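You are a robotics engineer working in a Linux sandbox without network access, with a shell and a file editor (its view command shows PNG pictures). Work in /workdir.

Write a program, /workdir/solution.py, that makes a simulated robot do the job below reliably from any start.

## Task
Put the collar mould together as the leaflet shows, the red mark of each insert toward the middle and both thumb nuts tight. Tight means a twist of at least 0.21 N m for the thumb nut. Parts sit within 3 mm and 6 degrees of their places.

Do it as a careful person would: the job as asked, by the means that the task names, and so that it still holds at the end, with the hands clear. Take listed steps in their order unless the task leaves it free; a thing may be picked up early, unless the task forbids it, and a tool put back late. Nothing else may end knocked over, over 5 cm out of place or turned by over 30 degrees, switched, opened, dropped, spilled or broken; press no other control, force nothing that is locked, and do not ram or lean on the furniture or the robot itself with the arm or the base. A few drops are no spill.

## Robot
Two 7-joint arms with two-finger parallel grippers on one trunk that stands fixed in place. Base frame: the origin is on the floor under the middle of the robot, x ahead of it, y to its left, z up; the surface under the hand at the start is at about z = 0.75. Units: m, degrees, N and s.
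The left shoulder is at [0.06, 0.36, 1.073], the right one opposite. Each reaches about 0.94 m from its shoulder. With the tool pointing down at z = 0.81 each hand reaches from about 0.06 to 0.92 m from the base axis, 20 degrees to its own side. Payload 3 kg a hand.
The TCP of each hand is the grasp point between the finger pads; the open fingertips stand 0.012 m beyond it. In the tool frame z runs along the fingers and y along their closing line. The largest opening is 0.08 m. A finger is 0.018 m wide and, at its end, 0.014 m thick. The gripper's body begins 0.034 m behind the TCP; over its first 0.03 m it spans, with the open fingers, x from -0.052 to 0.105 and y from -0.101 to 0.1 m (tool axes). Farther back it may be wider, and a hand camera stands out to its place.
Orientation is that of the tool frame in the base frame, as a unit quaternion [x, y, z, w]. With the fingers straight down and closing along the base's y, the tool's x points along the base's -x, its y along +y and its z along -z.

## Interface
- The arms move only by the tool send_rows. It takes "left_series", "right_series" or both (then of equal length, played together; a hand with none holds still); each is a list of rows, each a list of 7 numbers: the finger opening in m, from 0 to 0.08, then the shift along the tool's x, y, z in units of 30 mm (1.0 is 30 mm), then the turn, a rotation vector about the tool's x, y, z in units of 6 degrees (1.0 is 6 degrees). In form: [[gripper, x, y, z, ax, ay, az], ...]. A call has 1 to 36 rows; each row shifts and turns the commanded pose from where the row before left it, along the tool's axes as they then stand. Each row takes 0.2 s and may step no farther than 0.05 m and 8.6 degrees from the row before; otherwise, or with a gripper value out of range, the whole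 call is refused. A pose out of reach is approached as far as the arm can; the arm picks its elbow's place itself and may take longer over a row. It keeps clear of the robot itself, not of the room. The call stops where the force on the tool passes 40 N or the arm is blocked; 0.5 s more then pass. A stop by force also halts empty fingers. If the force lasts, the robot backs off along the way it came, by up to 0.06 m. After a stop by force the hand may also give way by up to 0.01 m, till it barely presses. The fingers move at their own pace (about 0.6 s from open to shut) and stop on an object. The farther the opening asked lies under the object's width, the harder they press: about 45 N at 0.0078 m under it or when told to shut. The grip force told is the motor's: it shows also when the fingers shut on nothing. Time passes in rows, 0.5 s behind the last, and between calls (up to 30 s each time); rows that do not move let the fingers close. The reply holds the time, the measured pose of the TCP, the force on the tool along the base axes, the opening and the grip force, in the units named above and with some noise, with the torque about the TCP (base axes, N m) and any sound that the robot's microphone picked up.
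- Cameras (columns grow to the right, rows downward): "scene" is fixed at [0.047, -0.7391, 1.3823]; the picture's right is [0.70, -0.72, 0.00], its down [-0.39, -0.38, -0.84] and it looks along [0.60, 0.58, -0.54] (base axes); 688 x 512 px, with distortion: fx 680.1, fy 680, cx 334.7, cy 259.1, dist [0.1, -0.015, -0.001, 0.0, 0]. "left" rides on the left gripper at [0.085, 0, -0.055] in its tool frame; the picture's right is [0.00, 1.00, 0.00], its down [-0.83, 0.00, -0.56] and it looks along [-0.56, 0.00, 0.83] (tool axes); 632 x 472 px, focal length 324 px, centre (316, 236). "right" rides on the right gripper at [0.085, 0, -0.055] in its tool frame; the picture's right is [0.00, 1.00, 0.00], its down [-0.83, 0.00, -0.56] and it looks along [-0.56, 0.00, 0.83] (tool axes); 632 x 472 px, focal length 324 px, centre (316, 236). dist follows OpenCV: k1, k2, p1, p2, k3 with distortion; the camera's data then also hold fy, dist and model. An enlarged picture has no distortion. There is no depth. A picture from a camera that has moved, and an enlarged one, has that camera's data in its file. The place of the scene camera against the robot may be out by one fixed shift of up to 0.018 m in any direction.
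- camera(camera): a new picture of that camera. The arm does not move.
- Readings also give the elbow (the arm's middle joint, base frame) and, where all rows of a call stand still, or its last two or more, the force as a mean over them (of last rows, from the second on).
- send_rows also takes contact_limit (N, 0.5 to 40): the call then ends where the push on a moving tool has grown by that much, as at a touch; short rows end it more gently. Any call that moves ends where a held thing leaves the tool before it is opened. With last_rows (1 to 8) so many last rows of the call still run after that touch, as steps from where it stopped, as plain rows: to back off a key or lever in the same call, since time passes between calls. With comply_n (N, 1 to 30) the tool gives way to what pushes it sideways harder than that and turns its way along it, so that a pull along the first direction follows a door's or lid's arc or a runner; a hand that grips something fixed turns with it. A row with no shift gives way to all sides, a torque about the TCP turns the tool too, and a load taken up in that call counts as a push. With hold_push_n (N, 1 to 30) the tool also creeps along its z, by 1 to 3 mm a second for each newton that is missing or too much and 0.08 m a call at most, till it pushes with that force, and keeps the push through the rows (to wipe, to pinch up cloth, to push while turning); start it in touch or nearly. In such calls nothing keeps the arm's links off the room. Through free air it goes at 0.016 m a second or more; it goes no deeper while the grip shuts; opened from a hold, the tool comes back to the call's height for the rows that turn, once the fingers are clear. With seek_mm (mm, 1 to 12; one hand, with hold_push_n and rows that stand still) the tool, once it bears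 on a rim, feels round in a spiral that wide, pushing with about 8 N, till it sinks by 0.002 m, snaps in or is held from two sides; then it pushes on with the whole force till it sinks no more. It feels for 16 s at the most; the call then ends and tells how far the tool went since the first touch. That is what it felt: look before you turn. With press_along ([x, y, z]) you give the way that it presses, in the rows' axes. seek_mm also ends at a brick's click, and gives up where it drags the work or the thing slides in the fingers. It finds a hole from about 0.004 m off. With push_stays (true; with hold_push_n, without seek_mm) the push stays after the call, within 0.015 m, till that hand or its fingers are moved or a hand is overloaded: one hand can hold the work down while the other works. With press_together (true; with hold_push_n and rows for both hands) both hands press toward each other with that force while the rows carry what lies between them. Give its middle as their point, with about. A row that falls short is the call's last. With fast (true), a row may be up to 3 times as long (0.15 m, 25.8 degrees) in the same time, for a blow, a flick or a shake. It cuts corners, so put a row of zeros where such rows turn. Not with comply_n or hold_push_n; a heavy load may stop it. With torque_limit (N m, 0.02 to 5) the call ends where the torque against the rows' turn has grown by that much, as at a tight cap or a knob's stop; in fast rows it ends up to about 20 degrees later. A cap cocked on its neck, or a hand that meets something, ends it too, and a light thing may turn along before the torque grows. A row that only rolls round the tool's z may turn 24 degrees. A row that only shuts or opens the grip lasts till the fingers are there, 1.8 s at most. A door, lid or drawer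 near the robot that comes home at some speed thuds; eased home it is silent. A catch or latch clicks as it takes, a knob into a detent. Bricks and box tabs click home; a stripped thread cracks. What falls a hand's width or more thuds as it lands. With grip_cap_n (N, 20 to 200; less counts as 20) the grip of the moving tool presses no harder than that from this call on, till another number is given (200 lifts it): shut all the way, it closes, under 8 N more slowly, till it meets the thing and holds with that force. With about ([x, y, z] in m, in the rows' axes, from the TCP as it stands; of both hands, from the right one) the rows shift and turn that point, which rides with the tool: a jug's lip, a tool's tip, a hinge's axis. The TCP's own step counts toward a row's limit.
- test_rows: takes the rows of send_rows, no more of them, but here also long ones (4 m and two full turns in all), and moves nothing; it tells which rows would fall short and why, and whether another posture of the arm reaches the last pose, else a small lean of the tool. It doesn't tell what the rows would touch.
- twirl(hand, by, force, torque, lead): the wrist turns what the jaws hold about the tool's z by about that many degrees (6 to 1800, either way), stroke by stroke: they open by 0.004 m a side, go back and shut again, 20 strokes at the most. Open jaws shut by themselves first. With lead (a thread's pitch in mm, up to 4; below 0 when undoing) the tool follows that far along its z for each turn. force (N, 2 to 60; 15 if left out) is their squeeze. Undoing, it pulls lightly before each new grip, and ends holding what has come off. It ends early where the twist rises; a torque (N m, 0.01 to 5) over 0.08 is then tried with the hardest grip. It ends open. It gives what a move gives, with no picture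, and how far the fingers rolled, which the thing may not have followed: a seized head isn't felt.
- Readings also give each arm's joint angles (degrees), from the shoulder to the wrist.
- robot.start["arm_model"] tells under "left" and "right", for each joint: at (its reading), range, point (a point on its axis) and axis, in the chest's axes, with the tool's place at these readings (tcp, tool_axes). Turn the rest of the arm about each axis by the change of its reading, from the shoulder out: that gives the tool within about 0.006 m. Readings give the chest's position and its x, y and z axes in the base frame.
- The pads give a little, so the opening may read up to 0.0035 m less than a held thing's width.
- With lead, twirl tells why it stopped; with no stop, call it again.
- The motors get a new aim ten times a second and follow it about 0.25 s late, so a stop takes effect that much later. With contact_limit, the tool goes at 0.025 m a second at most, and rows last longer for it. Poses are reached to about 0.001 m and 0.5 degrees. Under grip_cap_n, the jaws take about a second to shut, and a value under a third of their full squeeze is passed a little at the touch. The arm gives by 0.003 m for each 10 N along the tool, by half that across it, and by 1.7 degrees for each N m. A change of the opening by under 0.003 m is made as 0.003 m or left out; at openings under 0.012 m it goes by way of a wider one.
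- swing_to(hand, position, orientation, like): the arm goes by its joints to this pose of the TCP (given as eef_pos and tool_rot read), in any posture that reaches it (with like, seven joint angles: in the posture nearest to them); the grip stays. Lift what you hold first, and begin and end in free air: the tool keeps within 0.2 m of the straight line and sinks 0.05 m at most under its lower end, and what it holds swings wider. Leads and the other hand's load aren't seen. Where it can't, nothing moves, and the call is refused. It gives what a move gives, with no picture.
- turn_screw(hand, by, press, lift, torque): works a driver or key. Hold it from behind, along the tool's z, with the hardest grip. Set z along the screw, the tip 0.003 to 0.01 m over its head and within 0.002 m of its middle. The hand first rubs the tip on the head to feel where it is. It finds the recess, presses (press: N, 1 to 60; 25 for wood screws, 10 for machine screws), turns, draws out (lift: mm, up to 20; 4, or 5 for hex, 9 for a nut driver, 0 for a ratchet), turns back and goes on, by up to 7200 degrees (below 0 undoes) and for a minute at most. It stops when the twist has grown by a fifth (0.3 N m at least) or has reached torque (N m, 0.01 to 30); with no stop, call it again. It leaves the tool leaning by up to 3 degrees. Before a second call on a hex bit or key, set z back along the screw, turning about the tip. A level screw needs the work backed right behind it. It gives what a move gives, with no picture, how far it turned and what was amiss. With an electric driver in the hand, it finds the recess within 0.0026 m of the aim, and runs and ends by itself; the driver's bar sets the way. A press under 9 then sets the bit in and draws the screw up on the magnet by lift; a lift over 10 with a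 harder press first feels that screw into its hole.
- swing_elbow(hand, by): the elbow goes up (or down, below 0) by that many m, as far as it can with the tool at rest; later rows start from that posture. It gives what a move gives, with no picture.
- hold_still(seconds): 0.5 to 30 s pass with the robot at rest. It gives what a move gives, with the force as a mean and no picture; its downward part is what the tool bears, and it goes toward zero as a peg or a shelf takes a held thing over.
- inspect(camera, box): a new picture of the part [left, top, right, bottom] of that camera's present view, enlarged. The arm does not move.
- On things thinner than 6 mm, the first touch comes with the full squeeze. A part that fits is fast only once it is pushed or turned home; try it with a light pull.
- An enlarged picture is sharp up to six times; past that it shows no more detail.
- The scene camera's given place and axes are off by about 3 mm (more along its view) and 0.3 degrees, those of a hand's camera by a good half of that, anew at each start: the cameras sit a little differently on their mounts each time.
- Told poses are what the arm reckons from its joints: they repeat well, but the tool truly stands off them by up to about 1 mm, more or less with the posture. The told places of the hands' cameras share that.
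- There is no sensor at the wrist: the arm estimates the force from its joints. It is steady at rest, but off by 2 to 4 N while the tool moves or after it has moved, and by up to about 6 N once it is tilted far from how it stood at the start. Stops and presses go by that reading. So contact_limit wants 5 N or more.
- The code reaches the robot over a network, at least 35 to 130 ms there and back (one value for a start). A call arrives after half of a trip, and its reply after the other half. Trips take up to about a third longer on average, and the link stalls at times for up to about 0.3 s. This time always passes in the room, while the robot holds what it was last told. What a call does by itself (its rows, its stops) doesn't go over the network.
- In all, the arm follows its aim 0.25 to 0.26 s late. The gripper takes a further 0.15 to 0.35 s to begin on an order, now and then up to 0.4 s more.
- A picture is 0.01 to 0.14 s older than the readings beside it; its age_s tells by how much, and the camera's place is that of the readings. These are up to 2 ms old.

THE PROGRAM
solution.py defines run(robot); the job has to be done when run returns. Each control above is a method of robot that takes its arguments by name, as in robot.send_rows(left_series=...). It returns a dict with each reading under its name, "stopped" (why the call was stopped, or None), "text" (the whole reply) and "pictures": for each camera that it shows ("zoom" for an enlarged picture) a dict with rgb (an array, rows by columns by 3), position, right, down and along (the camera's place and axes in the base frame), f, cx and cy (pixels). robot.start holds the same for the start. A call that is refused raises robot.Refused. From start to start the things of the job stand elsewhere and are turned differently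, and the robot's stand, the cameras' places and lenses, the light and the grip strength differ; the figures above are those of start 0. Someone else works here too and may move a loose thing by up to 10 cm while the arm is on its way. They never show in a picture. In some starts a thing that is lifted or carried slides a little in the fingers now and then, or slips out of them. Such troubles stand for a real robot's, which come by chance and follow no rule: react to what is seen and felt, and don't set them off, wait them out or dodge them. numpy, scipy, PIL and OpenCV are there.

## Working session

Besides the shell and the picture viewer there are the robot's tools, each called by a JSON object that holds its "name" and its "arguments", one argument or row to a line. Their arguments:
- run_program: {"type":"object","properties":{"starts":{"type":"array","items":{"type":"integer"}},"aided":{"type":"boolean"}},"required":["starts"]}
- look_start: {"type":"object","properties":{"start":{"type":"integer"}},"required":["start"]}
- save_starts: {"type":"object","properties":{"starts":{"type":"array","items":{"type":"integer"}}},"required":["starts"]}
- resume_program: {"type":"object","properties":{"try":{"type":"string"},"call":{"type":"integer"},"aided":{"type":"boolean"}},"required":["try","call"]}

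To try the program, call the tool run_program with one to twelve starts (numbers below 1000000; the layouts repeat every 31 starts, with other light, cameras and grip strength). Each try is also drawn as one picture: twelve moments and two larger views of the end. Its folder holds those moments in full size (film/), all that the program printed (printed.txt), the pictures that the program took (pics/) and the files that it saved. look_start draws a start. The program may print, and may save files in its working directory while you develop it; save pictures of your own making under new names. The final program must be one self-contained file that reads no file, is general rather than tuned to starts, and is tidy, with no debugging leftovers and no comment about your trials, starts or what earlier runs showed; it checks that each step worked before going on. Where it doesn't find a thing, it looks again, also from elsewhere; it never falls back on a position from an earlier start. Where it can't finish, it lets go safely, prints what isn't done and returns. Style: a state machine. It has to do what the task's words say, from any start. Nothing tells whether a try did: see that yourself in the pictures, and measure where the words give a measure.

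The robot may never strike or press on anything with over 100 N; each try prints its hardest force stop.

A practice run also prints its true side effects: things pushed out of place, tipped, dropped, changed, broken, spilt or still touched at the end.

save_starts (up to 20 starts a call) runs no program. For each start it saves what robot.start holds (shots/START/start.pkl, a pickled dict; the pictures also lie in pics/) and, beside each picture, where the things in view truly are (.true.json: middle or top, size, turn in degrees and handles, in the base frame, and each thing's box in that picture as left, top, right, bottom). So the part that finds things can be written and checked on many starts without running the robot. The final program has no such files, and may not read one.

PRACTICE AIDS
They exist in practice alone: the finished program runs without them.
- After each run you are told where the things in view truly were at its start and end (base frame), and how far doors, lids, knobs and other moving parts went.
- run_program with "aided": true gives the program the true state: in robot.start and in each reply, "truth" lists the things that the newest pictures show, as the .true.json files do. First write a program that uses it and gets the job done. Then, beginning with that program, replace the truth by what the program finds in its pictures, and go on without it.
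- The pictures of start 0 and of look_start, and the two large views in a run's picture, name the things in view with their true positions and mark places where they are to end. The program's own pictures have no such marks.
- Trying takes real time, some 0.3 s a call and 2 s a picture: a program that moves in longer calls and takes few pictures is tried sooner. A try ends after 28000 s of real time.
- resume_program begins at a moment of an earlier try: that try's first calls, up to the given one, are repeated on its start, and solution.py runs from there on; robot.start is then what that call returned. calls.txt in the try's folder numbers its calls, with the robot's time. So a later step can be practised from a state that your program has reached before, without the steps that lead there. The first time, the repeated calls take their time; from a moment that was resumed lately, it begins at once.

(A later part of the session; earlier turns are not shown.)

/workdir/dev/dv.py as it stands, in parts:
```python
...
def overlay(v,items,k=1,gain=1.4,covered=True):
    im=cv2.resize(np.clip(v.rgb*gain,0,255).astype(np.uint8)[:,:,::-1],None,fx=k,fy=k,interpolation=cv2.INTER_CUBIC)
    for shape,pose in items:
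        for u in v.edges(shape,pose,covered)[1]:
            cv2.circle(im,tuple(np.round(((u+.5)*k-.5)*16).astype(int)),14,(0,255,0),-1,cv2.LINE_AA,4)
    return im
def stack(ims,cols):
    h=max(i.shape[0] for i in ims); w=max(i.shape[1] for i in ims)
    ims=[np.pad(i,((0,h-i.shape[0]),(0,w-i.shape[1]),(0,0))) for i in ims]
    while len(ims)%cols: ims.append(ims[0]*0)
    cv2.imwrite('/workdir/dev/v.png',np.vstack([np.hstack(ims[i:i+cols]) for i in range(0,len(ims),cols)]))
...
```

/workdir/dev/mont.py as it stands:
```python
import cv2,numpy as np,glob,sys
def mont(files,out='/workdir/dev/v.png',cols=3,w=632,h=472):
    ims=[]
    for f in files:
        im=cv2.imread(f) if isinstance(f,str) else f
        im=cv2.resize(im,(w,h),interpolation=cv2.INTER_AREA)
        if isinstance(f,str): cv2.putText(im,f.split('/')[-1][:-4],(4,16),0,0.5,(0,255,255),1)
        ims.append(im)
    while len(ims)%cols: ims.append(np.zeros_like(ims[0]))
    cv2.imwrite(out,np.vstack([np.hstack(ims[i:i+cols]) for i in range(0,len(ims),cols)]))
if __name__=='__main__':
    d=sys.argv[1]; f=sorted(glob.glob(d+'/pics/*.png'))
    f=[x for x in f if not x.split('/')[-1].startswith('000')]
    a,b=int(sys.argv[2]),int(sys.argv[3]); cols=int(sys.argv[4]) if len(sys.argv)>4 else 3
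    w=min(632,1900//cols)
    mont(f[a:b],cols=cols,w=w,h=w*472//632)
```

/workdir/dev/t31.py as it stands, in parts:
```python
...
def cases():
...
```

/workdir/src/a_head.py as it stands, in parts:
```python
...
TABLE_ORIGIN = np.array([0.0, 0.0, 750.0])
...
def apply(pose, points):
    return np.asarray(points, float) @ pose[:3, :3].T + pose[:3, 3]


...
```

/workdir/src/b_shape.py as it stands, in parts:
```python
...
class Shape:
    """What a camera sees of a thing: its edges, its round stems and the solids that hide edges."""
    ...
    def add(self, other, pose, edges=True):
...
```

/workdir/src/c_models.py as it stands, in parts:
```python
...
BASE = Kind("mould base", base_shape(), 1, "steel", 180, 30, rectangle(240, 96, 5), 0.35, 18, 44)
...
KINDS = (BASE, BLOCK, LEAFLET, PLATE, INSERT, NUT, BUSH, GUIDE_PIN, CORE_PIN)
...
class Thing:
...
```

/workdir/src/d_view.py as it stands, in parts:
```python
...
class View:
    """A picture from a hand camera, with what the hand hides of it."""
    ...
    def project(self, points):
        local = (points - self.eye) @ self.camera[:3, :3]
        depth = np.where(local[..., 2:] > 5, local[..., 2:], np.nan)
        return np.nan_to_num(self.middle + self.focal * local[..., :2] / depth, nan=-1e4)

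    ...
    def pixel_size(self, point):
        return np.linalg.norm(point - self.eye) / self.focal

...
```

```bash
cd /workdir && cat src/h_hand.py dev/z_dev.py dev/x8.py; cat dev/sm.sh dev/lg.sh; cat dev/t42.py
```

```text
# ---------------------------------------------------------------- the hands

class Trouble(Exception):
    """A step did not go as it should."""


class Hand:
    def __init__(self, robot, side):
        self.robot, self.side = robot, side
        self.mount = None
        self.grip = 80.0
        self.read(robot.start)

    def read(self, reply):
        position, quaternion = reply[f"{self.side}_eef_pos"], reply[f"{self.side}_tool_rot"]
        self.pose = frame(np.array(position) * 1000 - TABLE_ORIGIN, Rotation.from_quat(quaternion).as_matrix())
        self.opening = reply[f"{self.side}_opening"] * 1000
        self.elbow = np.array(reply[f"{self.side}_elbow"]) * 1000 - TABLE_ORIGIN
        return reply["stopped"]

    def wound(self, pose):
        """A tool pose's yaw, counted within the range of the wrist."""
        middle = wrist_middle(self.side, pose[:3, 3])
        return middle + wrap(yaw_of(pose) - middle)

    def between(self, start, end, step=45.0, angle=8.3):
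        """Tool poses on the straight way from one pose to another."""
        yaws = np.array([self.wound(start), self.wound(end)])
        lean = turn(-UP * yaws[0]) @ start[:3, :3]
        change = turn_vector(lean.T @ turn(-UP * yaws[1]) @ end[:3, :3])
        shift = end[:3, 3] - start[:3, 3]
        count = int(max(np.linalg.norm(shift) / step, (np.ptp(yaws) + np.linalg.norm(change)) / angle)) + 1
        return [frame(start[:3, 3] + share * shift,
                      turn(UP * (yaws[0] + share * (yaws[1] - yaws[0]))) @ lean @ turn(share * change))
                for share in np.arange(1, count + 1) / count]

    def row(self, shift=(0, 0, 0), rotation=(0, 0, 0)):
        return [float(value) for value in (self.grip / 1000, *np.divide(shift, 30), *np.divide(rotation, 6))]

    def rows(self, poses, step=45.0, angle=8.3, start=None):
        rows, last = [], self.pose if start is None else start
        for pose in poses:
            for point in self.between(last, pose, step, angle):
                change, last = inverse(last) @ point, point
                rows.append(self.row(change[:3, 3], turn_vector(change[:3, :3])))
        return rows

    def send(self, rows, **options):
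        """Plays rows and tells why they were stopped, if they were."""
        for first in range(0, len(rows), 36):
            stopped = self.read(self.robot.send_rows(**{f"{self.side}_series": rows[first:first + 36]}, **options))
            if stopped:
                return stopped
        return None

    def move(self, *poses, step=45.0, angle=8.3, **options):
        """Goes through these poses, which are expected to be free."""
        stopped = self.send(self.rows(poses, step, angle), **options)
        miss = inverse(self.pose) @ poses[-1]
        if stopped:
            raise Trouble(f"the {self.side} hand did not get through: {stopped}")
        if np.linalg.norm(miss[:3, 3]) > 6 or np.linalg.norm(turn_vector(miss[:3, :3])) > 4:
            self.ease(poses[-1])
            raise Trouble(f"the {self.side} hand fell short")

    def ease(self, commanded):
        """Takes the commanded pose back to where the hand really is."""
        self.send(self.rows([self.pose], start=commanded))

    def reaches(self, poses):
        reply = self.robot.test_rows(**{f"{self.side}_series": self.rows(poses, 300, 60)})
        return f"{self.side} hand would fall short" not in reply

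        self.grip = opening
        return self.send([self.row()])

    def roll(self, angle, step=23.9):
        """Rows that turn the tool about its own axis; above 0 they tighten a thread."""
        count = int(abs(angle) / step) + 1
        return [self.row(rotation=(0, 0, angle / count))] * count

    def raise_elbow(self):
        """Brings the elbow back above the arm when it has swung to the side."""
        out = unit((self.pose[:3, 3] - SHOULDERS[self.side])[:2])
        x, y, _ = self.elbow - SHOULDERS[self.side]
        if not -110 < (out[0] * y - out[1] * x) * np.sign(SHOULDERS[self.side][1]) < 45:
            self.read(self.robot.swing_elbow(hand=self.side, by=0.2))

    def route(self, goal, relief, load):
        """The lowest way over the things on the table to a pose above the goal."""
        options = []
        for limit in max(self.pose[0, 3], goal[0, 3]) - np.array([0, 50, 100, 150, 220, 300]):
            corners = [self.pose, *(at(x=min(0, limit - pose[0, 3])) @ pose for pose in (self.pose, goal)), goal]
            legs = [self.between(a, b, 15, 6) for a, b in zip(corners, corners[1:])]
            way = np.array([self.pose] + sum(legs, []))
            needed = way[:, 2, 3] + relief.headroom(way, self.opening if len(load) else self.grip, load)
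            corners = [at(z=max(0, needed.max() - pose[2, 3])) @ pose for pose in corners]
            way[:, 2, 3] = np.maximum(way[:, 2, 3], needed.max())
            cost = 3 * needed.max() + 15 * len(way) + 2000 * np.isinf(strain(self.side, way)).mean()
            corners += [at(z=max(0, needed[-1] - goal[2, 3])) @ goal]
            options.append((cost, corners))
        return min(options, key=lambda option: option[0])[1]

    def travel(self, goal, relief, load=np.zeros((0, 3))):
        """Rises, crosses the table and comes down to the goal, or to where it is still clear above it."""
        raised, *corners, end = self.route(goal, relief, load)
        if raised[2, 3] > self.pose[2, 3] + 2:
            self.move(raised, step=25)
        kept = [pose for pose, after in zip(corners, corners[1:]) if min(span(pose[:3, 3], after[:3, 3]),
                                                                         span(pose[:3, 3], raised[:3, 3])) > 1]
        self.move(*kept, corners[-1])
        if end[2, 3] < corners[-1][2, 3] - 2:
            self.move(end, step=25)
        self.raise_elbow()

    def pause(self, seconds):
        self.read(self.robot.hold_still(seconds=seconds))

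    def look(self):
        self.pause(0.5)
        reply = self.robot.camera(camera=self.side)
        return View(reply["pictures"][self.side], self.pose, self.opening, self.mount)

    def look_closely(self, point, radius):
        """A whole picture and an enlarged one of the surroundings of a point."""
        view = self.look()
        half = np.clip(radius / view.pixel_size(point), 40, 200) * view.size / view.size[1]
        middle = np.clip(view.project(point), half, view.size - half)
        reply = self.robot.inspect(camera=self.side, box=[int(value) for value in (*middle - half, *middle + half)])
        return [view, View(reply["pictures"]["zoom"], self.pose, self.opening, view.mount)]


# ---- development instrumentation
import pickle, traceback
_SH = []; _LOG = open('log.txt', 'w'); _T = {'t': 0, 'state': '', 'truth': []}
def _log(*a): print(*a, file=_LOG, flush=True)
np.set_printoptions(precision=1, suppress=True, linewidth=200)
def _p(P): return '(%.1f %.1f %.1f y%.1f t%.1f)' % (*P[:3, 3], yaw_of(P), min(tilt_of(P), 180 - tilt_of(P))) if P is not None else 'None'
_print = print
def print(*a, **k):
    _print(*a, **k)
    if 'file' not in k: _print('PRINT', *a, file=_LOG, flush=True)
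class _Spy:
    def __init__(s, r): s.r = r; s.start = r.start; s.Refused = r.Refused; s.n = 0; s.side = 'left'
    def __getattr__(s, name):
        def call(**k):
            r = getattr(s.r, name)(**k); s.n += 1; _T['t'] = r.get('time', _T['t']); _T['n'] = s.n
            if r.get('truth'): _T['truth'] = r['truth']
            side = k.get('hand') or k.get('camera') or ('left' if 'left_series' in k else 'right' if 'right_series' in k else s.side); s.side = side
            opt = {a: b for a, b in k.items() if not a.endswith('series') and a not in ('hand', 'camera', 'box', 'press_along')}
            ex = {a: r[a] for a in r if not a.startswith(("left", "right", "chest", "stopped")) and a not in ('stopped', 'text', 'time', 'truth', 'pictures')}
            if name in ('camera', 'inspect'): return r
            if name == 'test_rows':
                if ex: _log('  #%d test' % s.n, ex)
                return r
            P = frame(np.array(r[side + '_eef_pos']) * 1000 - TABLE_ORIGIN, Rotation.from_quat(r[side + '_tool_rot']).as_matrix())
            _log('  #%d %.1f %s %s%d %s %s o%.1f g%.0f F%s T%.2f el%s' % (s.n, r['time'], side[0], name[:5], len(k.get(side + '_series', [])), opt or '', _p(P), r[side + '_opening'] * 1000, r[side + '_grasp_force'], np.round(r[side + '_ft_force']).astype(int), r[side + '_torque'][2], np.round(np.array(r[side + '_elbow']) * 1000 - TABLE_ORIGIN).astype(int)), r['stopped'] or '', ex or '')
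            return r
        return call
_vinit = View.__init__
def _vi(self, picture, tool, opening, mount=None):
    _vinit(self, picture, tool, opening, mount); self.idx = len(_SH)
    _SH.append((_T['state'], {k: picture[k] for k in ('rgb', 'position', 'right', 'down', 'along', 'f', 'cx', 'cy')}, tool, opening, mount, _T['truth']))
View.__init__ = _vi
_fit = fit
def fit(views, shape, pose, *a, **k):
    r = _fit(views, shape, pose, *a, **k)
    if _T['state'] != 'survey' and not _T.get('quiet'):
        _log('    fit v%s n%d' % ([v.idx for v in views], len(shape.points)), _p(r[0]), 'moved', r[0][:3, 3] - pose[:3, 3], 'share %.2f' % r[1])
    return r
_mark = toward_mark
def toward_mark(views, pose):
    r = _mark(views, pose)
    if _T['state'] != 'survey': _log('    mark %.0f plain %.2f' % (yaw_of(r[0]), r[1]))
    return r
_CASES = []
def _near(kind, point):
    ts = [t for t in _T['truth'] if t['name'] == kind.name]
    if not ts: return ''
    t = min(ts, key=lambda t: np.linalg.norm(np.array(t['centre']) * 1000 - TABLE_ORIGIN - point))
    return 'truth off %s tilt %s' % (np.array(t['centre']) * 1000 - TABLE_ORIGIN - point, t['tilt'])
_lp = locate_part
def locate_part(views, kind, point, others):
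    _T['quiet'] = True
    try: r = _lp(views, kind, point, others)
    finally: _T['quiet'] = False
    _CASES.append(([v.idx for v in views], kind.name, point, [(o.kind.name, o.pose) for o in others], [(s.kind.name, s.offset) for s in _T['job'].seats if s.filled], r))
    m = point if r is None else apply(r, kind.middle)
    _log('    PART case %d' % (len(_CASES) - 1), kind.name, 'None at' if r is None else 'tilt %.0f bearing %.0f at' % (tilt_of(r), bearing(r)), m, 'in base', apply(inverse(_T['job'].base.pose), m), _near(kind, m))
    return r
def _wrap(name):
    f = getattr(Job, name)
    def g(self):
        _T['state'] = name; _T['job'] = self; _T['nth'] = 0; _log('%s t=%.0f call %s' % (name.upper(), _T['t'], _T.get('n')))
        r = f(self)
        if name == 'survey':
            _log('  things', ' '.join('%s(%.0f %.0f y%.0f)' % (t.kind.name[:4], *t.place[:2], yaw_of(t.pose)) for t in self.things)); _log('  leads', [(l[0].name[:4], l[1], bool(l[2])) for l in self.leads]) if self.leads else 0
        if name == 'choose' and r == self.approach:
            l = self.leg; _log('  leg', l.thing.kind.name, l.side, 'cost %.1f' % l.cost, 'grasp', _p(l.grasp), 'goal', _p(l.goal), 'seat' if l.seat else 'table')
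        if name == 'aim': _log('  hold', self.hold[:3, 3], 'axis', np.degrees(self.hold[:2, 2]), 'target', _p(self.target), 'tool', _p(self.target @ inverse(self.hold)))
        return r
    g.__name__ = name; setattr(Job, name, g)
for _n in 'survey hunt choose approach grasp drag carry aim lower release note check take_nut run_down tighten recover finish'.split():
    if hasattr(Job, _n): _wrap(_n)
_run = run
def run(robot):
    try: _run(_Spy(robot))
    except Exception: _print(traceback.format_exc()[-900:]); _log(traceback.format_exc())
    finally: pickle.dump(_SH, open('sh.pkl', 'wb')); pickle.dump(_CASES, open('cases.pkl', 'wb')); _print('t=%.0f' % _T['t'])

# ---- emulated slips
_RNG = np.random.default_rng(); _ARM = {}; _SEEN = set(); _P = {INSERT: .8, CORE_PIN: .8, GUIDE_PIN: .7, PLATE: .8, BUSH: .9, NUT: .7}
_grasp = Job.grasp
def _g(self):
    r = _grasp(self); _ARM.clear(); leg = self.leg
    if leg.seat and id(leg.seat) not in _SEEN:
        _SEEN.add(id(leg.seat))
        if _RNG.random() < _P[leg.thing.kind]: _ARM['phase'] = _RNG.choice(['end', 'aim', 'low', 'mid'], p=[.4, .35, .15, .1])
    return r
_g.__name__ = 'grasp'; Job.grasp = _g
_send = Hand.send
def _s(self, rows, **options):
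    phase, state = _ARM.get('phase'), _T['state']; _T['nth'] = _T.get('nth', 0) + 1; k = None
    if phase and _T['job'].hold is not None:
        total = self.pose[:3, :3] @ np.sum([r[1:4] for r in rows], 0) * 30
        if state == 'carry' and phase in ('end', 'mid') and len(rows) > 4 and np.hypot(*total[:2]) > 50:
            k = max(0, len(rows) - int(_RNG.integers(1, 4))) if phase == 'end' else int(_RNG.integers(0, len(rows)))
        elif state == 'lower' and phase != 'low': k, rows = 0, [self.row()]
        elif state == 'lower' and _T['nth'] == 2: k, rows = 0, [self.row()]
    if k is None: return _send(self, rows, **options)
    _ARM.clear(); wide = min(self.opening + 7, 80) / 1000
    rows = [list(r) for r in (rows + [self.row()] * 4)[:k + 4]]
    for r in rows[k:]: r[0] = wide
    _send(self, rows); _send(self, [self.row()])
    kind = _T['job'].leg.thing.kind
    _log('DROP', kind.name, phase, 'tool in base', apply(inverse(_T['job'].base.pose), self.pose[:3, 3])); _print('DROP', kind.name, phase)
    raise Trouble('slip')
Hand.send = _s
def _nut(self):
    self.loose_nut().tight = True; return self.choose
_nut.__name__ = 'take_nut'; Job.take_nut = _nut
_choose = Job.choose
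def _c(self):
    r = _choose(self)
    return self.finish if self.searches > 1 or _T['t'] > 2000 else r
_c.__name__ = 'choose'; Job.choose = _c
_hunt = Job.hunt
def _h(self):
    if _T.get('last') is not self.overviews:
        _T['last'] = self.overviews
        for kind in self.missing():
            seen = {tuple(t['centre']): t for s in _SH[-len(self.overviews):] for t in s[5] if t['name'] == kind.name}
            for c, t in seen.items(): _log('  TRUE', kind.name, np.array(c) * 1000 - TABLE_ORIGIN, 'in base', apply(inverse(self.base.pose), np.array(c) * 1000 - TABLE_ORIGIN), 'tilt', t['tilt'])
    return _hunt(self)
_h.__name__ = 'hunt'; Job.hunt = _h
#!/bin/bash
# sm.sh run [from] [to]
grep -n "PART\|TRUE\|DROP\|  leg \|PRINT\|^SURVEY" /workdir/runs/$1/log.txt | sed -E 's/ +/ /g; s/\[ /[/g; s/; the commanded pose is now the measured one//; s/([0-9])\.[0-9]?([] )])/\1\2/g' | sed -n "${2:-1},${3:-\$}p" | cut -c1-${W:-150}
#!/bin/bash
# lg.sh run [from] [to]
sed -E 's/ \{"(left|right) joints allow[^}]*\}//; s/\{.seconds.: 0.5\} //; s/; the commanded pose is now the measured one//' /workdir/runs/$1*/log.txt | sed -n "${2:-1},${3:-\$}p" | cut -c1-${W:-170}
from t31 import *
def explain(views,kind,point,others,c,n=6):
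    print(kind.name,c); out=sorted(fitted_poses(views,kind,point,others),key=lambda r:-r[1])[:n]
    for pose,share in out:
        middle, foot = apply(pose, kind.middle), apply(pose, kind.shape.corners())[:, 2].min()
        print('  fit',middle-c,'t%.0f b%.0f share %.2f foot %.1f'%(tilt_of(pose),bearing(pose),share,foot),'ov',['%.2f'%tint_overlap(v,kind,pose,others) for v in (views[0],views[-1])])
    return out
```

```bash
cd /workdir && dev/sm.sh 029_start15 1 70
```

```text
1:SURVEY t=0 call None
16: leg cavity insert left cost 0 grasp (687 328 28 y-89 t0) goal (563 27 16 y5 t0) seat
30:DROP cavity insert end tool in base [-36 -0 81]
31:PRINT carry: slip
36:SURVEY t=48 call 28
52: TRUE cavity insert [689 140 13] in base [100 100 13 ] tilt 0
53: TRUE cavity insert [564 24 41] in base [-35 -2 41 ] tilt 36
61: PART case 0 cavity insert tilt 144 bearing 95 at [563 23 40] in base [-36 -2 40] truth off [0 0 0] tilt 36
66: leg cavity insert left cost 20 grasp (563 23 55 y-85 t0) goal (649 194 33 y95 t35) table
91: PART case 1 cavity insert tilt 1 bearing 29 at [644 204 12] in base [62 168 12] truth off [-0 0 0] tilt 0
96: leg cavity insert left cost 0 grasp (644 204 27 y29 t0) goal (563 26 16 y5 t0) seat
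127:PRINT the cavity insert is in its place
131: leg cavity insert left cost 1 grasp (689 139 28 y-95 t0) goal (635 34 16 y-174 t0) seat
166:PRINT the cavity insert is in its place
171: leg core pin right cost 0 grasp (494 -99 44 y74 t0) goal (562 26 16 y110 t0) seat
193:DROP core pin low tool in base [-36 0 85]
194:PRINT lower: slip
199:SURVEY t=220 call 151
215: leg core pin right cost 0 grasp (491 -102 43 y74 t0) goal (563 27 16 y110 t0) seat
220:PRINT the core pin is not where it was
226: PART case 2 core pin tilt 87 bearing 13 at [478 -83 2] in base [-130 -101 2] truth off [23 -53 21] tilt 0
231: leg core pin right cost 0 grasp (503 -137 44 y74 t0) goal (563 27 16 y110 t0) seat
275:PRINT lower: the right hand fell short
293:SURVEY t=356 call 222
309: leg core pin left cost 0 grasp (501 -137 44 y-90 t0) goal (563 27 16 y110 t0) seat
354:PRINT lower: the left hand fell short
370:SURVEY t=462 call 275
387: leg core pin right cost 0 grasp (529 -263 44 y59 t0) goal (563 27 16 y95 t0) seat
392:PRINT the core pin is not where it was
398: PART case 3 core pin None at [529 -263 24] in base [-99 -286 24] truth off [-28 128 -0] tilt 0
400:SURVEY t=501 call 304
416: TRUE core pin [563 27 36] in base [-36 -0 36 ] tilt 0
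417: TRUE core pin [501 -135 24] in base [-114 -155 24 ] tilt 0
424: PART case 4 core pin None at [529 -271 21] in base [-99 -294 21] truth off [-28 136 2] tilt 0
430: PART case 5 core pin None at [483 -83 21] in base [-126 -101 21] truth off [17 -51 2] tilt 0
437: PART case 6 core pin None at [483 -74 4] in base [-125 -93 4] truth off [17 -60 19] tilt 0
444: PART case 7 core pin tilt 40 bearing -147 at [762 115 38] in base [170 67 38] truth off [-199 -88 -2] tilt 0
450: leg core pin right cost 0 grasp (501 -135 44 y59 t0) goal (563 27 16 y95 t0) seat
530:PRINT lower: the right hand fell short
547:SURVEY t=764 call 421
563: TRUE core pin [563 27 36] in base [-36 -0 36 ] tilt 0
564: TRUE core pin [500 -136 24] in base [-115 -156 24 ] tilt 0
572: PART case 8 core pin None at [484 -80 21] in base [-124 -99 21] truth off [15 -55 2] tilt 0
579: PART case 9 core pin None at [483 -71 4] in base [-125 -90 4] truth off [16 -64 19] tilt 0
586: PART case 10 core pin tilt 29 bearing 175 at [511 27 55] in base [-87 4 55] truth off [51 -0 -19] tilt 0
591: leg core pin right cost 0 grasp (504 27 68 y174 t50) goal (562 27 23 y5 t0) seat
596:PRINT the core pin is not where it was
602: PART case 11 core pin tilt 30 bearing -177 at [531 19 23] in base [-68 -4 23] truth off [31 7 12] tilt 0
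607: leg core pin right cost 0 grasp (523 19 44 y-177 t10) goal (562 27 23 y65 t0) seat
613:PRINT the core pin is not where it was
619: PART case 12 core pin tilt 72 bearing -175 at [513 22 33] in base [-86 -0 33] truth off [50 5 2] tilt 0
625: leg core pin left cost 5 grasp (513 22 43 y4 t0) goal (490 103 3 y119 t71) table
634:PRINT grasp: the fingers did not take the core pin
638:SURVEY t=918 call 509
655: TRUE core pin [563 28 36] in base [-35 0 36 ] tilt 0
656: TRUE core pin [500 -136 24] in base [-113 -157 24 ] tilt 0
664: PART case 13 core pin tilt 29 bearing 172 at [514 27 48] in base [-84 4 48] truth off [48 0 -12] tilt 0
671: PART case 14 core pin None at [539 36 46] in base [-57 11 46] truth off [23 -8 -10] tilt 0
678: PART case 15 core pin None at [483 -83 21] in base [-125 -103 21] truth off [16 -52 2] tilt 0
690: leg core pin right cost 0 grasp (499 -135 44 y75 t0) goal (634 34 16 y110 t0) seat
711:DROP core pin aim tool in base [35 -0 94 ]
712:PRINT lower: slip
717:SURVEY t=1031 call 581
733: leg core pin right cost 0 grasp (499 -137 43 y75 t0) goal (634 34 16 y110 t0) seat
738:PRINT the core pin is not where it was
744: PART case 16 core pin None at [499 -137 24] in base [-114 -157 24] truth off [63 165 11] tilt 0
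746:SURVEY t=1070 call 609
762: TRUE core pin [563 28 36] in base [-35 -0 36 ] tilt 0
763: TRUE core pin [635 34 36] in base [36 -0 36 ] tilt 0
770: PART case 17 core pin None at [483 -83 21] in base [-125 -103 21] truth off [79 111 14] tilt 0
```

```bash
cd /workdir && dev/sm.sh 029_start20 1 70
```

```text
1:SURVEY t=0 call None
16: leg cavity insert right cost 0 grasp (518 -54 28 y18 t0) goal (624 -87 16 y81 t0) seat
30:DROP cavity insert end tool in base [-36 -0 82 ]
31:PRINT carry: slip
36:SURVEY t=47 call 28
52: TRUE cavity insert [603 -81 43] in base [-33 23 43 ] tilt 0
53: TRUE cavity insert [732 237 13] in base [300 -55 13 ] tilt 0
61: PART case 0 cavity insert tilt 1 bearing 8 at [602 -80 42] in base [-33 24 42] truth off [0 -0 0] tilt 0
66: leg cavity insert right cost 0 grasp (602 -80 57 y7 t0) goal (626 -87 16 y81 t0) seat
75: leg cavity insert right cost 0 grasp (603 -80 57 y68 t0) goal (626 -87 16 y81 t0) seat
108:PRINT the cavity insert is in its place
114: leg cavity insert left cost 1 grasp (732 236 28 y-31 t0) goal (637 -15 16 y-98 t0) seat
137:DROP cavity insert aim tool in base [36 1 82]
138:PRINT lower: slip
143:SURVEY t=156 call 110
159: TRUE cavity insert [626 -87 29] in base [-36 0 29 ] tilt 0
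160: TRUE cavity insert [639 -16 38] in base [36 -1 38 ] tilt 18
167: PART case 1 cavity insert tilt 19 bearing -40 at [639 -17 38] in base [34 -2 38] truth off [-0 1 -0] tilt 18
172: leg cavity insert left cost 3 grasp (643 -19 53 y-39 t2) goal (637 -15 16 y-98 t0) seat
181: leg cavity insert left cost 6 grasp (643 -19 52 y-40 t3) goal (550 25 0 y-45 t0) table
210: leg cavity insert right cost 0 grasp (550 25 28 y135 t0) goal (637 -15 16 y-98 t0) seat
242:PRINT the cavity insert is in its place
246: leg core pin right cost 0 grasp (541 -252 44 y62 t0) goal (626 -87 16 y96 t0) seat
259:DROP core pin mid tool in base [-40 24 94]
260:PRINT carry: slip
265:SURVEY t=278 call 203
285: leg core pin right cost 0 grasp (542 -291 44 y62 t0) goal (625 -87 16 y96 t0) seat
318:PRINT the core pin is in its place
322: leg core pin right cost 0 grasp (546 -422 44 y47 t0) goal (637 -15 16 y96 t0) seat
328:PRINT the core pin is not where it was
334: PART case 2 core pin None at [546 -422 24] in base [-379 28 24] truth off [79 335 11] tilt 0
336:SURVEY t=351 call 260
352: leg core pin right cost 0 grasp (539 -294 44 y62 t0) goal (636 -15 16 y95 t0) seat
357:PRINT the core pin is not where it was
363: PART case 3 core pin None at [539 -294 24] in base [-254 50 24] truth off [86 207 11] tilt 0
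365:SURVEY t=390 call 288
381: TRUE core pin [76 -140 -700] in base [-173 534 -700 ] tilt 90
382: TRUE core pin [626 -87 36] in base [-35 -0 36 ] tilt 0
389: PART case 4 core pin None at [538 -237 21] in base [-197 62 21] truth off [87 150 14] tilt 0
395: PART case 5 core pin None at [478 -358 4] in base [-326 102 4] truth off [147 271 31] tilt 0
402: PART case 6 core pin None at [451 355 4] in base [373 240 4] truth off [174 -442 31] tilt 0
409: PART case 7 core pin None at [450 -240 4] in base [-214 149 4] truth off [175 153 31] tilt 0
415: PART case 8 core pin None at [512 -261 21] in base [-225 84 21] truth off [113 174 14] tilt 0
422: PART case 9 core pin None at [477 -362 21] in base [-330 103 21] truth off [148 275 14] tilt 0
428: PART case 10 core pin None at [628 10 34] in base [60 11 34] truth off [-2 -97 1] tilt 0
434: PART case 11 core pin None at [453 -65 4] in base [-40 172 4] truth off [172 -22 31] tilt 0
437:PRINT no core pin is found where a hand can take it
438:SURVEY t=522 call 375
454: leg core pin right cost 0 grasp (540 -294 44 y62 t0) goal (635 -15 16 y96 t0) seat
459:PRINT the core pin is not where it was
465: PART case 12 core pin None at [540 -294 24] in base [-254 51 24] truth off [85 207 11] tilt 0
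467:SURVEY t=557 call 403
483: leg core pin right cost 0 grasp (549 -418 44 y47 t0) goal (636 -15 16 y96 t0) seat
488:PRINT the core pin is not where it was
494: PART case 13 core pin None at [549 -418 24] in base [-375 23 24] truth off [76 331 11] tilt 0
496:SURVEY t=593 call 431
524: leg core pin right cost 0 grasp (540 -253 44 y62 t0) goal (637 -16 16 y96 t0) seat
529:PRINT the core pin is not where it was
535: PART case 14 core pin None at [540 -253 24] in base [-213 60 24] truth off [85 166 11] tilt 0
537:SURVEY t=681 call 477
561: TRUE core pin [76 -140 -700] in base [-172 535 -700 ] tilt 90
562: TRUE core pin [626 -87 36] in base [-35 0 36 ] tilt 0
569: PART case 15 core pin None at [543 -236 21] in base [-195 58 21] truth off [82 149 14] tilt 0
577: PART case 16 core pin None at [373 -305 4] in base [-289 215 4] truth off [252 218 31] tilt 0
583: PART case 17 core pin None at [382 -350 4] in base [-332 200 4] truth off [243 263 31] tilt 0
588:PRINT hunt: the right hand fell short
590:SURVEY t=810 call 538
614: TRUE core pin [76 -140 -700] in base [-174 534 -700 ] tilt 90
615: TRUE core pin [626 -87 36] in base [-36 -0 36 ] tilt 0
622: PART case 18 core pin None at [543 -235 21] in base [-195 57 21] truth off [82 148 14] tilt 0
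```

```bash
cd /workdir/dev && ls; cat t31.py; cat dv.py; cat t34.py; grep -h "PART" ../runs/029_*/log.txt | grep -c "core"; for s in 0 2; do echo S$s; grep "PART\|DROP\|TRUE" ../runs/029_start$s/log.txt | grep -v insert | sed -E 's/ +/ /g; s/\[ /[/g; s/([0-9])\.[0-9]?([] )])/\1\2/g' | cut -c1-120 | head -48; done
```

```text
dv.py
e1.py
e2.py
e3.py
e4.py
e5.py
e6.py
e7.py
el.py
exp.sh
f14.pkl
f28.pkl
f4.pkl
g1.py
geo.py
lg.sh
lib0.py
lib1.py
mont.py
o1.txt
o2.txt
plot.py
shares.py
sheet.py
sheet_left0.png
sheet_left1.png
sheet_left2.png
sheet_left3.png
sheet_right0.png
sheet_right1.png
sheet_right2.png
sheet_right3.png
sheet_scene0.png
sheet_scene1.png
sheet_scene2.png
sheet_scene3.png
slips.py
sm.sh
sv.pkl
t1.py
t10.py
t11.py
t12.py
t13.py
t14.py
t15.py
t2.py
t20.py
t21.py
t3.py
t30.py
t31.py
t32.py
t33.py
t34.py
t35.py
t36.py
t36b.py
t37.py
t4.py
t40.py
t41.py
t42.py
t5.py
t6.py
t7.py
t8.py
t9.py
table.pkl
top.py
truth.py
v.png
v1.png
v2.png
v3.png
x1.py
x2.py
x3.py
x4.py
x5.py
x6.py
x7.py
x8.py
z_dev.py
from dv import *
import time,re,ast
K={k.name:k for k in KINDS}
def cases():
    out=[]
    for run in ('026_start3','026_start12','026_start14','027_start2','027_start9','027_start20','027_start27'):
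        S=pickle.load(open(f'/workdir/runs/{run}/sh.pkl','rb'))
        T=[ast.literal_eval(l[6:]) for l in open(f'/workdir/runs/{run}/log.txt') if l.startswith('TRUTH')]
        C=[x for x in S if x[0]=='close']; H=[View(*x[1:5]) for x in S if x[0]=='high']
        cs=[]
        for a,b in zip(C[::2],C[1::2]):
            V=[View(*a[1:5]),View(*b[1:5])]
            t=min(T,key=lambda t:np.linalg.norm(np.array(t['centre'])*1000-TABLE_ORIGIN-V[0].tool[:3,3]-[10,0,-85]))
            c=np.array(t['centre'])*1000-TABLE_ORIGIN
            others=[Thing(K[o['name']],tp(o),K[o['name']].shape) for o in T if o is not t and o['name'] in K and o['tilt']<5 and span(np.array(o['centre'])*1000,c)>3]
            cs.append((V,K[t['name']],c,t,others))
        out.append((run,H,T,cs))
    return out
if __name__=='__main__':
  def locate_anyhow(views,kind,point,others):
    pixel=views[0].project(point); relief=Relief(others); res=[]
    floors={0,*np.round(relief.height(point+grid(12,12),1))}&{0,17,30,42,54}
    tint=views[1].tints() if 0 else views[0].tints()
    for floor,tilt in itertools.product(floors,kind.tilts):
        rest=at(z=floor)@at_rest(kind,tilt)
        x,y,_=views[0].on_level(pixel,apply(rest,kind.middle)[2])
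        yaws=np.arange(0,180 if kind in PINS else 360,5 if kind in PINS else 9) if tilt%180 else np.arange(0,kind.period or 1,4)
        pose=shifted_best(views[0],kind.shape,[at(x,y,0,yaw)@rest for yaw in yaws],grid(10,1))
        sh=among(kind.shape,pose,others)
        for _ in range(2): pose,share=fit(views,sh,pose,(2,2,.8,3,3,5),2)
        m=views[0].mask(kind.shape,pose); big=views[0].mask(kind.shape,pose,grown=14); tn=tint[kind.tint]
        for o in others: tn=tn&~(views[0].mask(o.shape,o.pose,1)&~m)
        iou=(m&tn).sum()/max(1,(m|(tn&big)).sum())
        res.append((share,iou,floor,tilt,pose,sum(len(v.edges(sh,pose)[0]) for v in views)))
    return res
  ims=[]
  for run,H,T,cs in cases():
    for V,kind,c,t,others in cs:
        t0=time.time(); res=locate_anyhow(V,kind,c+[3,-4,0],others); res.sort(key=lambda r:-r[0]-r[1]*(kind is not CORE_PIN))
        b=res[0]
        print(run[:3],kind.name[:6],'true',t['tilt'],int(c[2]),'err %.1f tilt %.0f'%(np.linalg.norm(apply(b[4],kind.middle)-c),tilt_of(b[4])),'|',' '.join('%d/%d:%.2f,%.2f'%(r[2],r[3],r[0],r[1]) for r in res[:4]),'%.0fs'%(time.time()-t0))
        if t['tilt']>5: ims.append(cv2.resize(overlay(V[1],[(kind.shape,b[4])])[60:-60,130:-130],(250,236),interpolation=cv2.INTER_AREA))
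  stack(ims,7)
import glob,pickle,json,sys,os
src=''.join(open(f).read() for f in sorted(glob.glob('/workdir/src/[a-z]_*.py')))
DBG=[]
exec(compile(src,'sol','exec'))
from mont import mont
def mkview(t,opening=80.,mount=None):
    return View(t[1],frame(t[2]*1000-TABLE_ORIGIN,t[3]),opening,mount)
def startview(s,side):
    r=pickle.load(open(f'/workdir/shots/{s}/start.pkl','rb'))
    return View(r['pictures'][side],frame(np.array(r[side+'_eef_pos'])*1000-TABLE_ORIGIN,Rotation.from_quat(r[side+'_tool_rot']).as_matrix()),r[side+'_opening']*1000)
def rect(v,pose,xr,yr,s=10,gain=1.5,g=5):
    xs=np.arange(xr[0],xr[1],1/s); ys=np.arange(yr[1],yr[0],-1/s)
    X=np.stack(np.broadcast_arrays(xs[None,:],ys[:,None],0.),-1)
    im=np.clip(sample(v.rgb,v.project(apply(pose,X)))*gain,0,255).astype(np.uint8)[:,:,::-1].copy()
    for x in np.arange(np.ceil(xr[0]/g)*g,xr[1],g):
        u=int(round((x-xr[0])*s))
        if x%max(2*g,10 if s<10 else 0)==0: cv2.putText(im,'%d'%x,(u-8,12),0,.4,(0,255,255))
        for y in np.arange(np.ceil(yr[0]/g)*g,yr[1],g):
            w=int(round((yr[1]-y)*s)); cv2.circle(im,(u,w),1,(0,255,255),-1)
            if u<g*s and y%(2*g)==0: cv2.putText(im,'%d'%y,(2,w+4),0,.4,(0,255,255))
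    return im
def overlay(v,items,k=1,gain=1.4,covered=True):
    im=cv2.resize(np.clip(v.rgb*gain,0,255).astype(np.uint8)[:,:,::-1],None,fx=k,fy=k,interpolation=cv2.INTER_CUBIC)
    for shape,pose in items:
        for u in v.edges(shape,pose,covered)[1]:
            cv2.circle(im,tuple(np.round(((u+.5)*k-.5)*16).astype(int)),14,(0,255,0),-1,cv2.LINE_AA,4)
    return im
def stack(ims,cols):
    h=max(i.shape[0] for i in ims); w=max(i.shape[1] for i in ims)
    ims=[np.pad(i,((0,h-i.shape[0]),(0,w-i.shape[1]),(0,0))) for i in ims]
    while len(ims)%cols: ims.append(ims[0]*0)
    cv2.imwrite('/workdir/dev/v.png',np.vstack([np.hstack(ims[i:i+cols]) for i in range(0,len(ims),cols)]))
from scipy.optimize import least_squares
def refine(make,par,data,iters=4,window=.9,fixed=(),sig=3.):
    """data: list of (views,pose,leeway,axes,covered,args); jointly adjusts the shape's numbers and the poses"""
    par=dict(par); keys=[k for k in par if k not in fixed]; poses=[d[1] for d in data]; p0=dict(par)
    for it in range(iters):
        H=np.eye(len(keys))/sig**2; b=np.array([p0[k]-par[k] for k in keys])/sig**2; fr=[]
        for n,(views,start,lee,axes,cov,args) in enumerate(data):
            sh=make(par,*args); poses[n],q=fit(views,sh,poses[n],lee,1.2,axes,cov); pose=poses[n]; fr.append(q)
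            alts=[make({**par,k:par[k]+.01},*args) for k in keys]
            Js=[];Ks=[];os_=[];ws=[]
            for v in views:
                eye=apply(inverse(pose),v.eye)
                def allpts(s):
                    t=Shape(); t.points,t.tangents,t.sunken,t.stems=s.points,s.tangents,s.sunken,s.stems; return t.seen_from(eye)
                P,T=allpts(sh); sunk=np.r_[sh.sunken,np.zeros(len(P)-len(sh.sunken),bool)]
                vis=sunk|~sh.hides(P,eye,-.4); W=apply(pose,P); px=v.project(W); vis&=v.inside(px)
                if cov: vis&=~v.cover.hides(W,v.eye,1.)
                if vis.sum()<6: continue
                W=W[vis]; px=px[vis]; nr=unit(v.project(W+.2*T[vis]@pose[:3,:3].T)-px)[:,::-1]*[-1,1]
                size=v.pixel_size(W.mean(0)); win=max(1.5,window/size); o,c=v.nearest_edges(px,nr,win)
                sl=np.stack([((v.project(W+.1*a)-px)*nr).sum(1)*10 for a in np.eye(3)],1)
                Js.append(np.hstack([sl@axes,np.radians(np.cross(W-pose[:3,3],sl))@axes]))
                K=[]
                for a in alts:
                    Q=allpts(a)[0]
                    K.append(((v.project(apply(pose,Q[vis]))-px)*nr).sum(1)*100 if len(Q)==len(P) else np.zeros(len(px)))
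                Ks.append(np.stack(K,1)); os_.append(o); ws.append(c/(1+(o/(.5*win))**2)**2/(4*max(1,.4/size)**2))
            if not Js: continue
            J=np.vstack(Js);K=np.vstack(Ks);o=np.concatenate(os_);w=np.concatenate(ws)
            lee=np.array(lee,float)+1e-6; A=J.T@(J*w[:,None])+np.diag(1/lee**2); B=J.T@(K*w[:,None])
            ch=np.r_[axes.T@(pose[:3,3]-start[:3,3]),axes.T@turn_vector(pose[:3,:3]@start[:3,:3].T)]
            H+=K.T@(K*w[:,None])-B.T@np.linalg.solve(A,B); b+=K.T@(w*o)-B.T@np.linalg.solve(A,J.T@(w*o)-ch/lee**2)
        d=np.linalg.solve(H,b)
        for k,x in zip(keys,d): par[k]+=float(np.clip(x,-.7,.7))
        print({k:round(x,2) for k,x in par.items()},'found %.2f min %.2f'%(np.mean(fr),np.min(fr)))
    return par,poses
np.set_printoptions(precision=2,suppress=True,linewidth=200)
def side_of(t): return t[1].get('camera') or None
def tpose(t):
    return at(t['centre'][0]*1000,t['centre'][1]*1000,round(t['foot_top_z'][0]*1000-750),t['yaw'])
_M={}
def mount_of(s,side):
    if (s,side) not in _M: _M[s,side]=find_mount([startview(s,side)])
    return _M[s,side]
def best_side(t,s):
    """which hand took this stored picture"""
    v=mkview(t); return v
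KIND={'mould base':'base','cavity insert':'insert','core pin':'core pin','guide pin':'guide pin','cover plate':'plate','sprue bush':'bush','thumb nut':'nut','pin block':'block','leaflet':'leaflet'}
def tp(t): return tpose(t)@at(0,-96,0) if t['name']=='leaflet' else tpose(t)
def load_surveys():
    out=[]
    for s,ms,T in pickle.load(open('/workdir/dev/sv.pkl','rb')):
        S=pickle.load(open(f'/workdir/runs/009_start{s}/sh.pkl','rb'))
        out.append((s,[mkview(t,80,m) for t,m in zip(S,ms)],T))
    return out
from t31 import *
for run,H,T,cs in cases()[int(sys.argv[1])::2]:
    for V,kind,c,t,others in cs:
        t0=time.time(); p=locate_part(V,kind,c+[9,-12,0],others)
        if p is None: print(run[:3],kind.name[:6],t['tilt'],int(c[2]),'NONE'); continue
        q=settled(kind,p)
        print(run[:3],kind.name[:6],'true',t['tilt'],int(c[2]),'err %.1f tilt %.0f'%(np.linalg.norm(apply(p,kind.middle)-c),tilt_of(p)),'settled %.0f dz %.1f'%(tilt_of(q),apply(q,kind.middle)[2]-c[2]),'%.0fs'%(time.time()-t0),flush=True)
134
S0
DROP core pin aim tool in base [-35 -0 93 ]
 PART case 1 core pin None at [571 -208 24] in base [-75 -176 24] truth off [18 -37 -0] tilt 0
 TRUE core pin [582 -27 36] in base [-36 -0 36 ] tilt 0
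 TRUE core pin [589 -246 24] in base [-63 -217 24 ] tilt 0
 PART case 2 core pin None at [565 -197 21] in base [-79 -165 21] truth off [24 -48 2] tilt 0
 PART case 3 core pin None at [567 -186 4] in base [-75 -155 4] truth off [21 -59 19] tilt 0
 PART case 4 core pin tilt 28 bearing 175 at [531 -29 56] in base [-86 5 56] truth off [50 2 -20] tilt 0
 TRUE core pin [582 -27 36] in base [-36 -0 36 ] tilt 0
 TRUE core pin [589 -246 24] in base [-63 -218 24 ] tilt 0
 PART case 5 core pin None at [567 -197 21] in base [-76 -166 21] truth off [21 -48 2] tilt 0
 PART case 6 core pin tilt 92 bearing 22 at [566 -192 3] in base [-77 -161 3] truth off [22 -53 20] tilt 0
 TRUE core pin [582 -27 36] in base [-36 -0 36 ] tilt 0
 TRUE core pin [589 -247 24] in base [-63 -218 24 ] tilt 0
 PART case 7 core pin tilt 94 bearing -156 at [566 -192 3] in base [-77 -161 3] truth off [22 -54 20] tilt 0
 PART case 8 core pin tilt 74 bearing -164 at [560 -191 15] in base [-83 -159 15] truth off [22 163 21] tilt 2
 TRUE core pin [583 -28 37] in base [-35 -0 37 ] tilt 2
 TRUE core pin [583 -16 45] in base [-33 11 45 ] tilt 74
 PART case 9 core pin tilt 71 bearing -169 at [562 -193 19] in base [-81 -160 19] truth off [20 165 17] tilt 2
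 PART case 10 core pin None at [565 -187 4] in base [-78 -155 4] truth off [18 159 32] tilt 2
 PART case 11 core pin tilt 48 bearing 65 at [589 -15 39 ] in base [-27 11 39 ] truth off [-6 -1 6 ] tilt 74
 PART case 12 core pin None at [589 -15 39 ] in base [-27 11 39 ] truth off [-6 -1 6 ] tilt 74
 TRUE core pin [583 -28 37] in base [-35 -1 37 ] tilt 2
 TRUE core pin [583 -16 45] in base [-33 10 45 ] tilt 74
 PART case 13 core pin tilt 31 bearing -179 at [595 -28 36] in base [-23 -4 36] truth off [-12 0 0] tilt 2
 TRUE core pin [583 -28 37] in base [-35 -1 37 ] tilt 3
 TRUE core pin [584 -16 45] in base [-32 10 45 ] tilt 75
 PART case 14 core pin tilt 52 bearing 53 at [586 -15 41] in base [-30 10 41] truth off [-2 -0 3] tilt 75
 PART case 15 core pin None at [586 -15 41] in base [-30 10 41] truth off [-2 -0 3] tilt 75
 PART case 16 core pin None at [640 -368 24] in base [-33 -346 24] truth off [-57 340 12] tilt 3
 TRUE core pin [583 -28 37] in base [-35 -1 37 ] tilt 3
 TRUE core pin [584 -16 45] in base [-32 10 45 ] tilt 75
 PART case 17 core pin None at [645 -375 21] in base [-28 -353 21] truth off [-62 347 15] tilt 3
 PART case 18 core pin None at [565 -198 21] in base [-80 -167 21] truth off [18 170 15] tilt 3
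 PART case 19 core pin tilt 91 bearing -156 at [566 -192 3] in base [-77 -160 3] truth off [16 164 33] tilt 3
 TRUE core pin [583 -28 37] in base [-35 -1 37 ] tilt 3
 TRUE core pin [584 -16 45] in base [-32 10 45 ] tilt 75
 PART case 20 core pin None at [640 -376 21] in base [-33 -354 21] truth off [-57 348 15] tilt 3
 PART case 21 core pin None at [567 -197 21] in base [-77 -166 21] truth off [15 169 15] tilt 3
 PART case 22 core pin tilt 32 bearing 178 at [592 -28 41 ] in base [-26 -3 41 ] truth off [-9 0 -4 ] tilt 3
 TRUE core pin [583 -28 37] in base [-35 -1 37 ] tilt 3
 TRUE core pin [584 -16 45] in base [-32 10 45 ] tilt 75
 PART case 23 core pin None at [640 -377 21] in base [-34 -355 21] truth off [-57 349 15] tilt 3
 PART case 24 core pin None at [568 -197 21] in base [-76 -166 21] truth off [14 169 15] tilt 3
 PART case 25 core pin None at [608 -435 21] in base [-73 -407 21] truth off [-25 407 15] tilt 3
 PART case 26 core pin tilt 29 bearing -179 at [607 -32 22] in base [-11 -9 22] truth off [-24 4 14] tilt 3
 TRUE core pin [583 -28 37] in base [-35 -1 37 ] tilt 3
 TRUE core pin [584 -16 45] in base [-32 10 45 ] tilt 75
 PART case 27 core pin None at [645 -373 21] in base [-28 -352 21] truth off [-62 345 15] tilt 3
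S2
DROP core pin end tool in base [35 1 120]
 TRUE core pin [690 3 44] in base [30 0 44 ] tilt 103
 TRUE core pin [699 -62 36] in base [-35 -0 36 ] tilt 0
 PART case 3 core pin tilt 75 bearing -86 at [692 4 38] in base [31 -2 38] truth off [-2 -1 5] tilt 103
 TRUE core pin [690 3 44] in base [30 -0 44 ] tilt 103
 TRUE core pin [699 -62 36] in base [-35 -0 36 ] tilt 0
 PART case 4 core pin None at [472 414 4] in base [467 160 4] truth off [217 -411 39] tilt 103
 PART case 5 core pin tilt 77 bearing -82 at [689 2 44] in base [30 0 44] truth off [0 0 -0] tilt 103
 PART case 6 core pin tilt 90 bearing 120 at [669 314 4] in base [341 -21 4] truth off [0 -0 0] tilt 90
DROP guide pin end tool in base [-73 -0 117]
 PART case 7 guide pin None at [485 315 20] in base [366 162 20] truth off [218 -414 15] tilt 0
 PART case 8 guide pin None at [485 -82 20] in base [-26 214 20] truth off [218 -16 15] tilt 0
 PART case 9 guide pin tilt 89 bearing -82 at [666 -338 6] in base [-304 69 6] truth off [-0 1 -0] tilt 90
 PART case 10 guide pin tilt 89 bearing -121 at [550 -307 6] in base [-258 179 6] truth off [0 0 -0] tilt 90
 PART case 11 guide pin tilt 90 bearing -121 at [553 -298 5] in base [-250 175 5] truth off [-0 -0 0] tilt 90
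 TRUE guide pin [556 -291 6] in base [-243 171 6 ] tilt 90
 TRUE guide pin [704 -99 36] in base [-72 -0 36 ] tilt 0
 PART case 12 guide pin tilt 89 bearing -121 at [556 -291 6] in base [-243 171 6] truth off [-0 0 -0] tilt 90
 PART case 13 guide pin None at [487 405 20] in base [456 147 20] truth off [216 -504 15] tilt 0
 TRUE guide pin [556 -291 6] in base [-243 171 6 ] tilt 90
 TRUE guide pin [704 -99 36] in base [-72 -0 36 ] tilt 0
 PART case 14 guide pin None at [472 406 6 ] in base [459 162 6 ] truth off [231 -505 30 ] tilt 0
 PART case 15 guide pin tilt 90 bearing -121 at [556 -291 5] in base [-243 171 5] truth off [-0 0 0] tilt 90
 PART case 16 guide pin None at [488 394 6 ] in base [445 148 6 ] truth off [215 -493 30 ] tilt 0
 PART case 17 guide pin None at [446 -294 6 ] in base [-231 281 6 ] truth off [110 3 0 ] tilt 90
 PART case 18 guide pin None at [743 -179 23 ] in base [-157 -28 23 ] truth off [-39 80 13 ] tilt 0
 PART case 19 guide pin tilt 12 bearing -120 at [705 -96 36] in base [-69 -2 36] truth off [-1 -2 -0] tilt 0
```

```bash
cd /workdir/dev && cat > t43.py <<'EOF'
from dv import *
import time
K={k.name:k for k in KINDS}
_C={}
def case(run,n):
    if run not in _C: _C[run]=(pickle.load(open(f'/workdir/runs/{run}/sh.pkl','rb')),pickle.load(open(f'/workdir/runs/{run}/cases.pkl','rb')))
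    S,C=_C[run]; idx,name,point,others,filled,res=C[n]
    V=[View(*S[i][1:5]) for i in idx]
    ms=Shape().add(BASE.shape,np.eye(4))
    for k,off in filled: ms.add(K[k].shape,off)
    O=[Thing(K[k],p,ms if k==BASE.name else K[k].shape) for k,p in others]
    T={tuple(t['centre']):t for i in idx for t in S[i][5] if t['name']==name}
    T=[(np.array(t['centre'])*1000-TABLE_ORIGIN,t['tilt']) for t in T.values()]
    return V,K[name],point,O,res,T
def ncases(run):
    case(run,0); return len(_C[run][1])
def crop(v,items,point,r=38,size=300):
    im=overlay(v,items,1,1.3); c=v.project(point); h=r/v.pixel_size(point)
    M=np.array([[size/2/h,0,size/2-c[0]*size/2/h],[0,size/2/h,size/2-c[1]*size/2/h]])
    return cv2.warpAffine(im,M,(size,size),flags=cv2.INTER_AREA)
if __name__=='__main__':
    ims=[]
    for s,n in ((0,11),(2,3),(2,6),(0,4),(0,6),(0,13),(15,7),(15,12)):
        V,kind,point,O,res,T=case(f'029_start{s}',n); m=apply(res,kind.middle)
        ims+=[crop(V[1],[(kind.shape,res)],m),crop(V[2],[(kind.shape,res)],m)]
    stack(ims,4)
EOF
python t43.py
```

```text
(no output)
```

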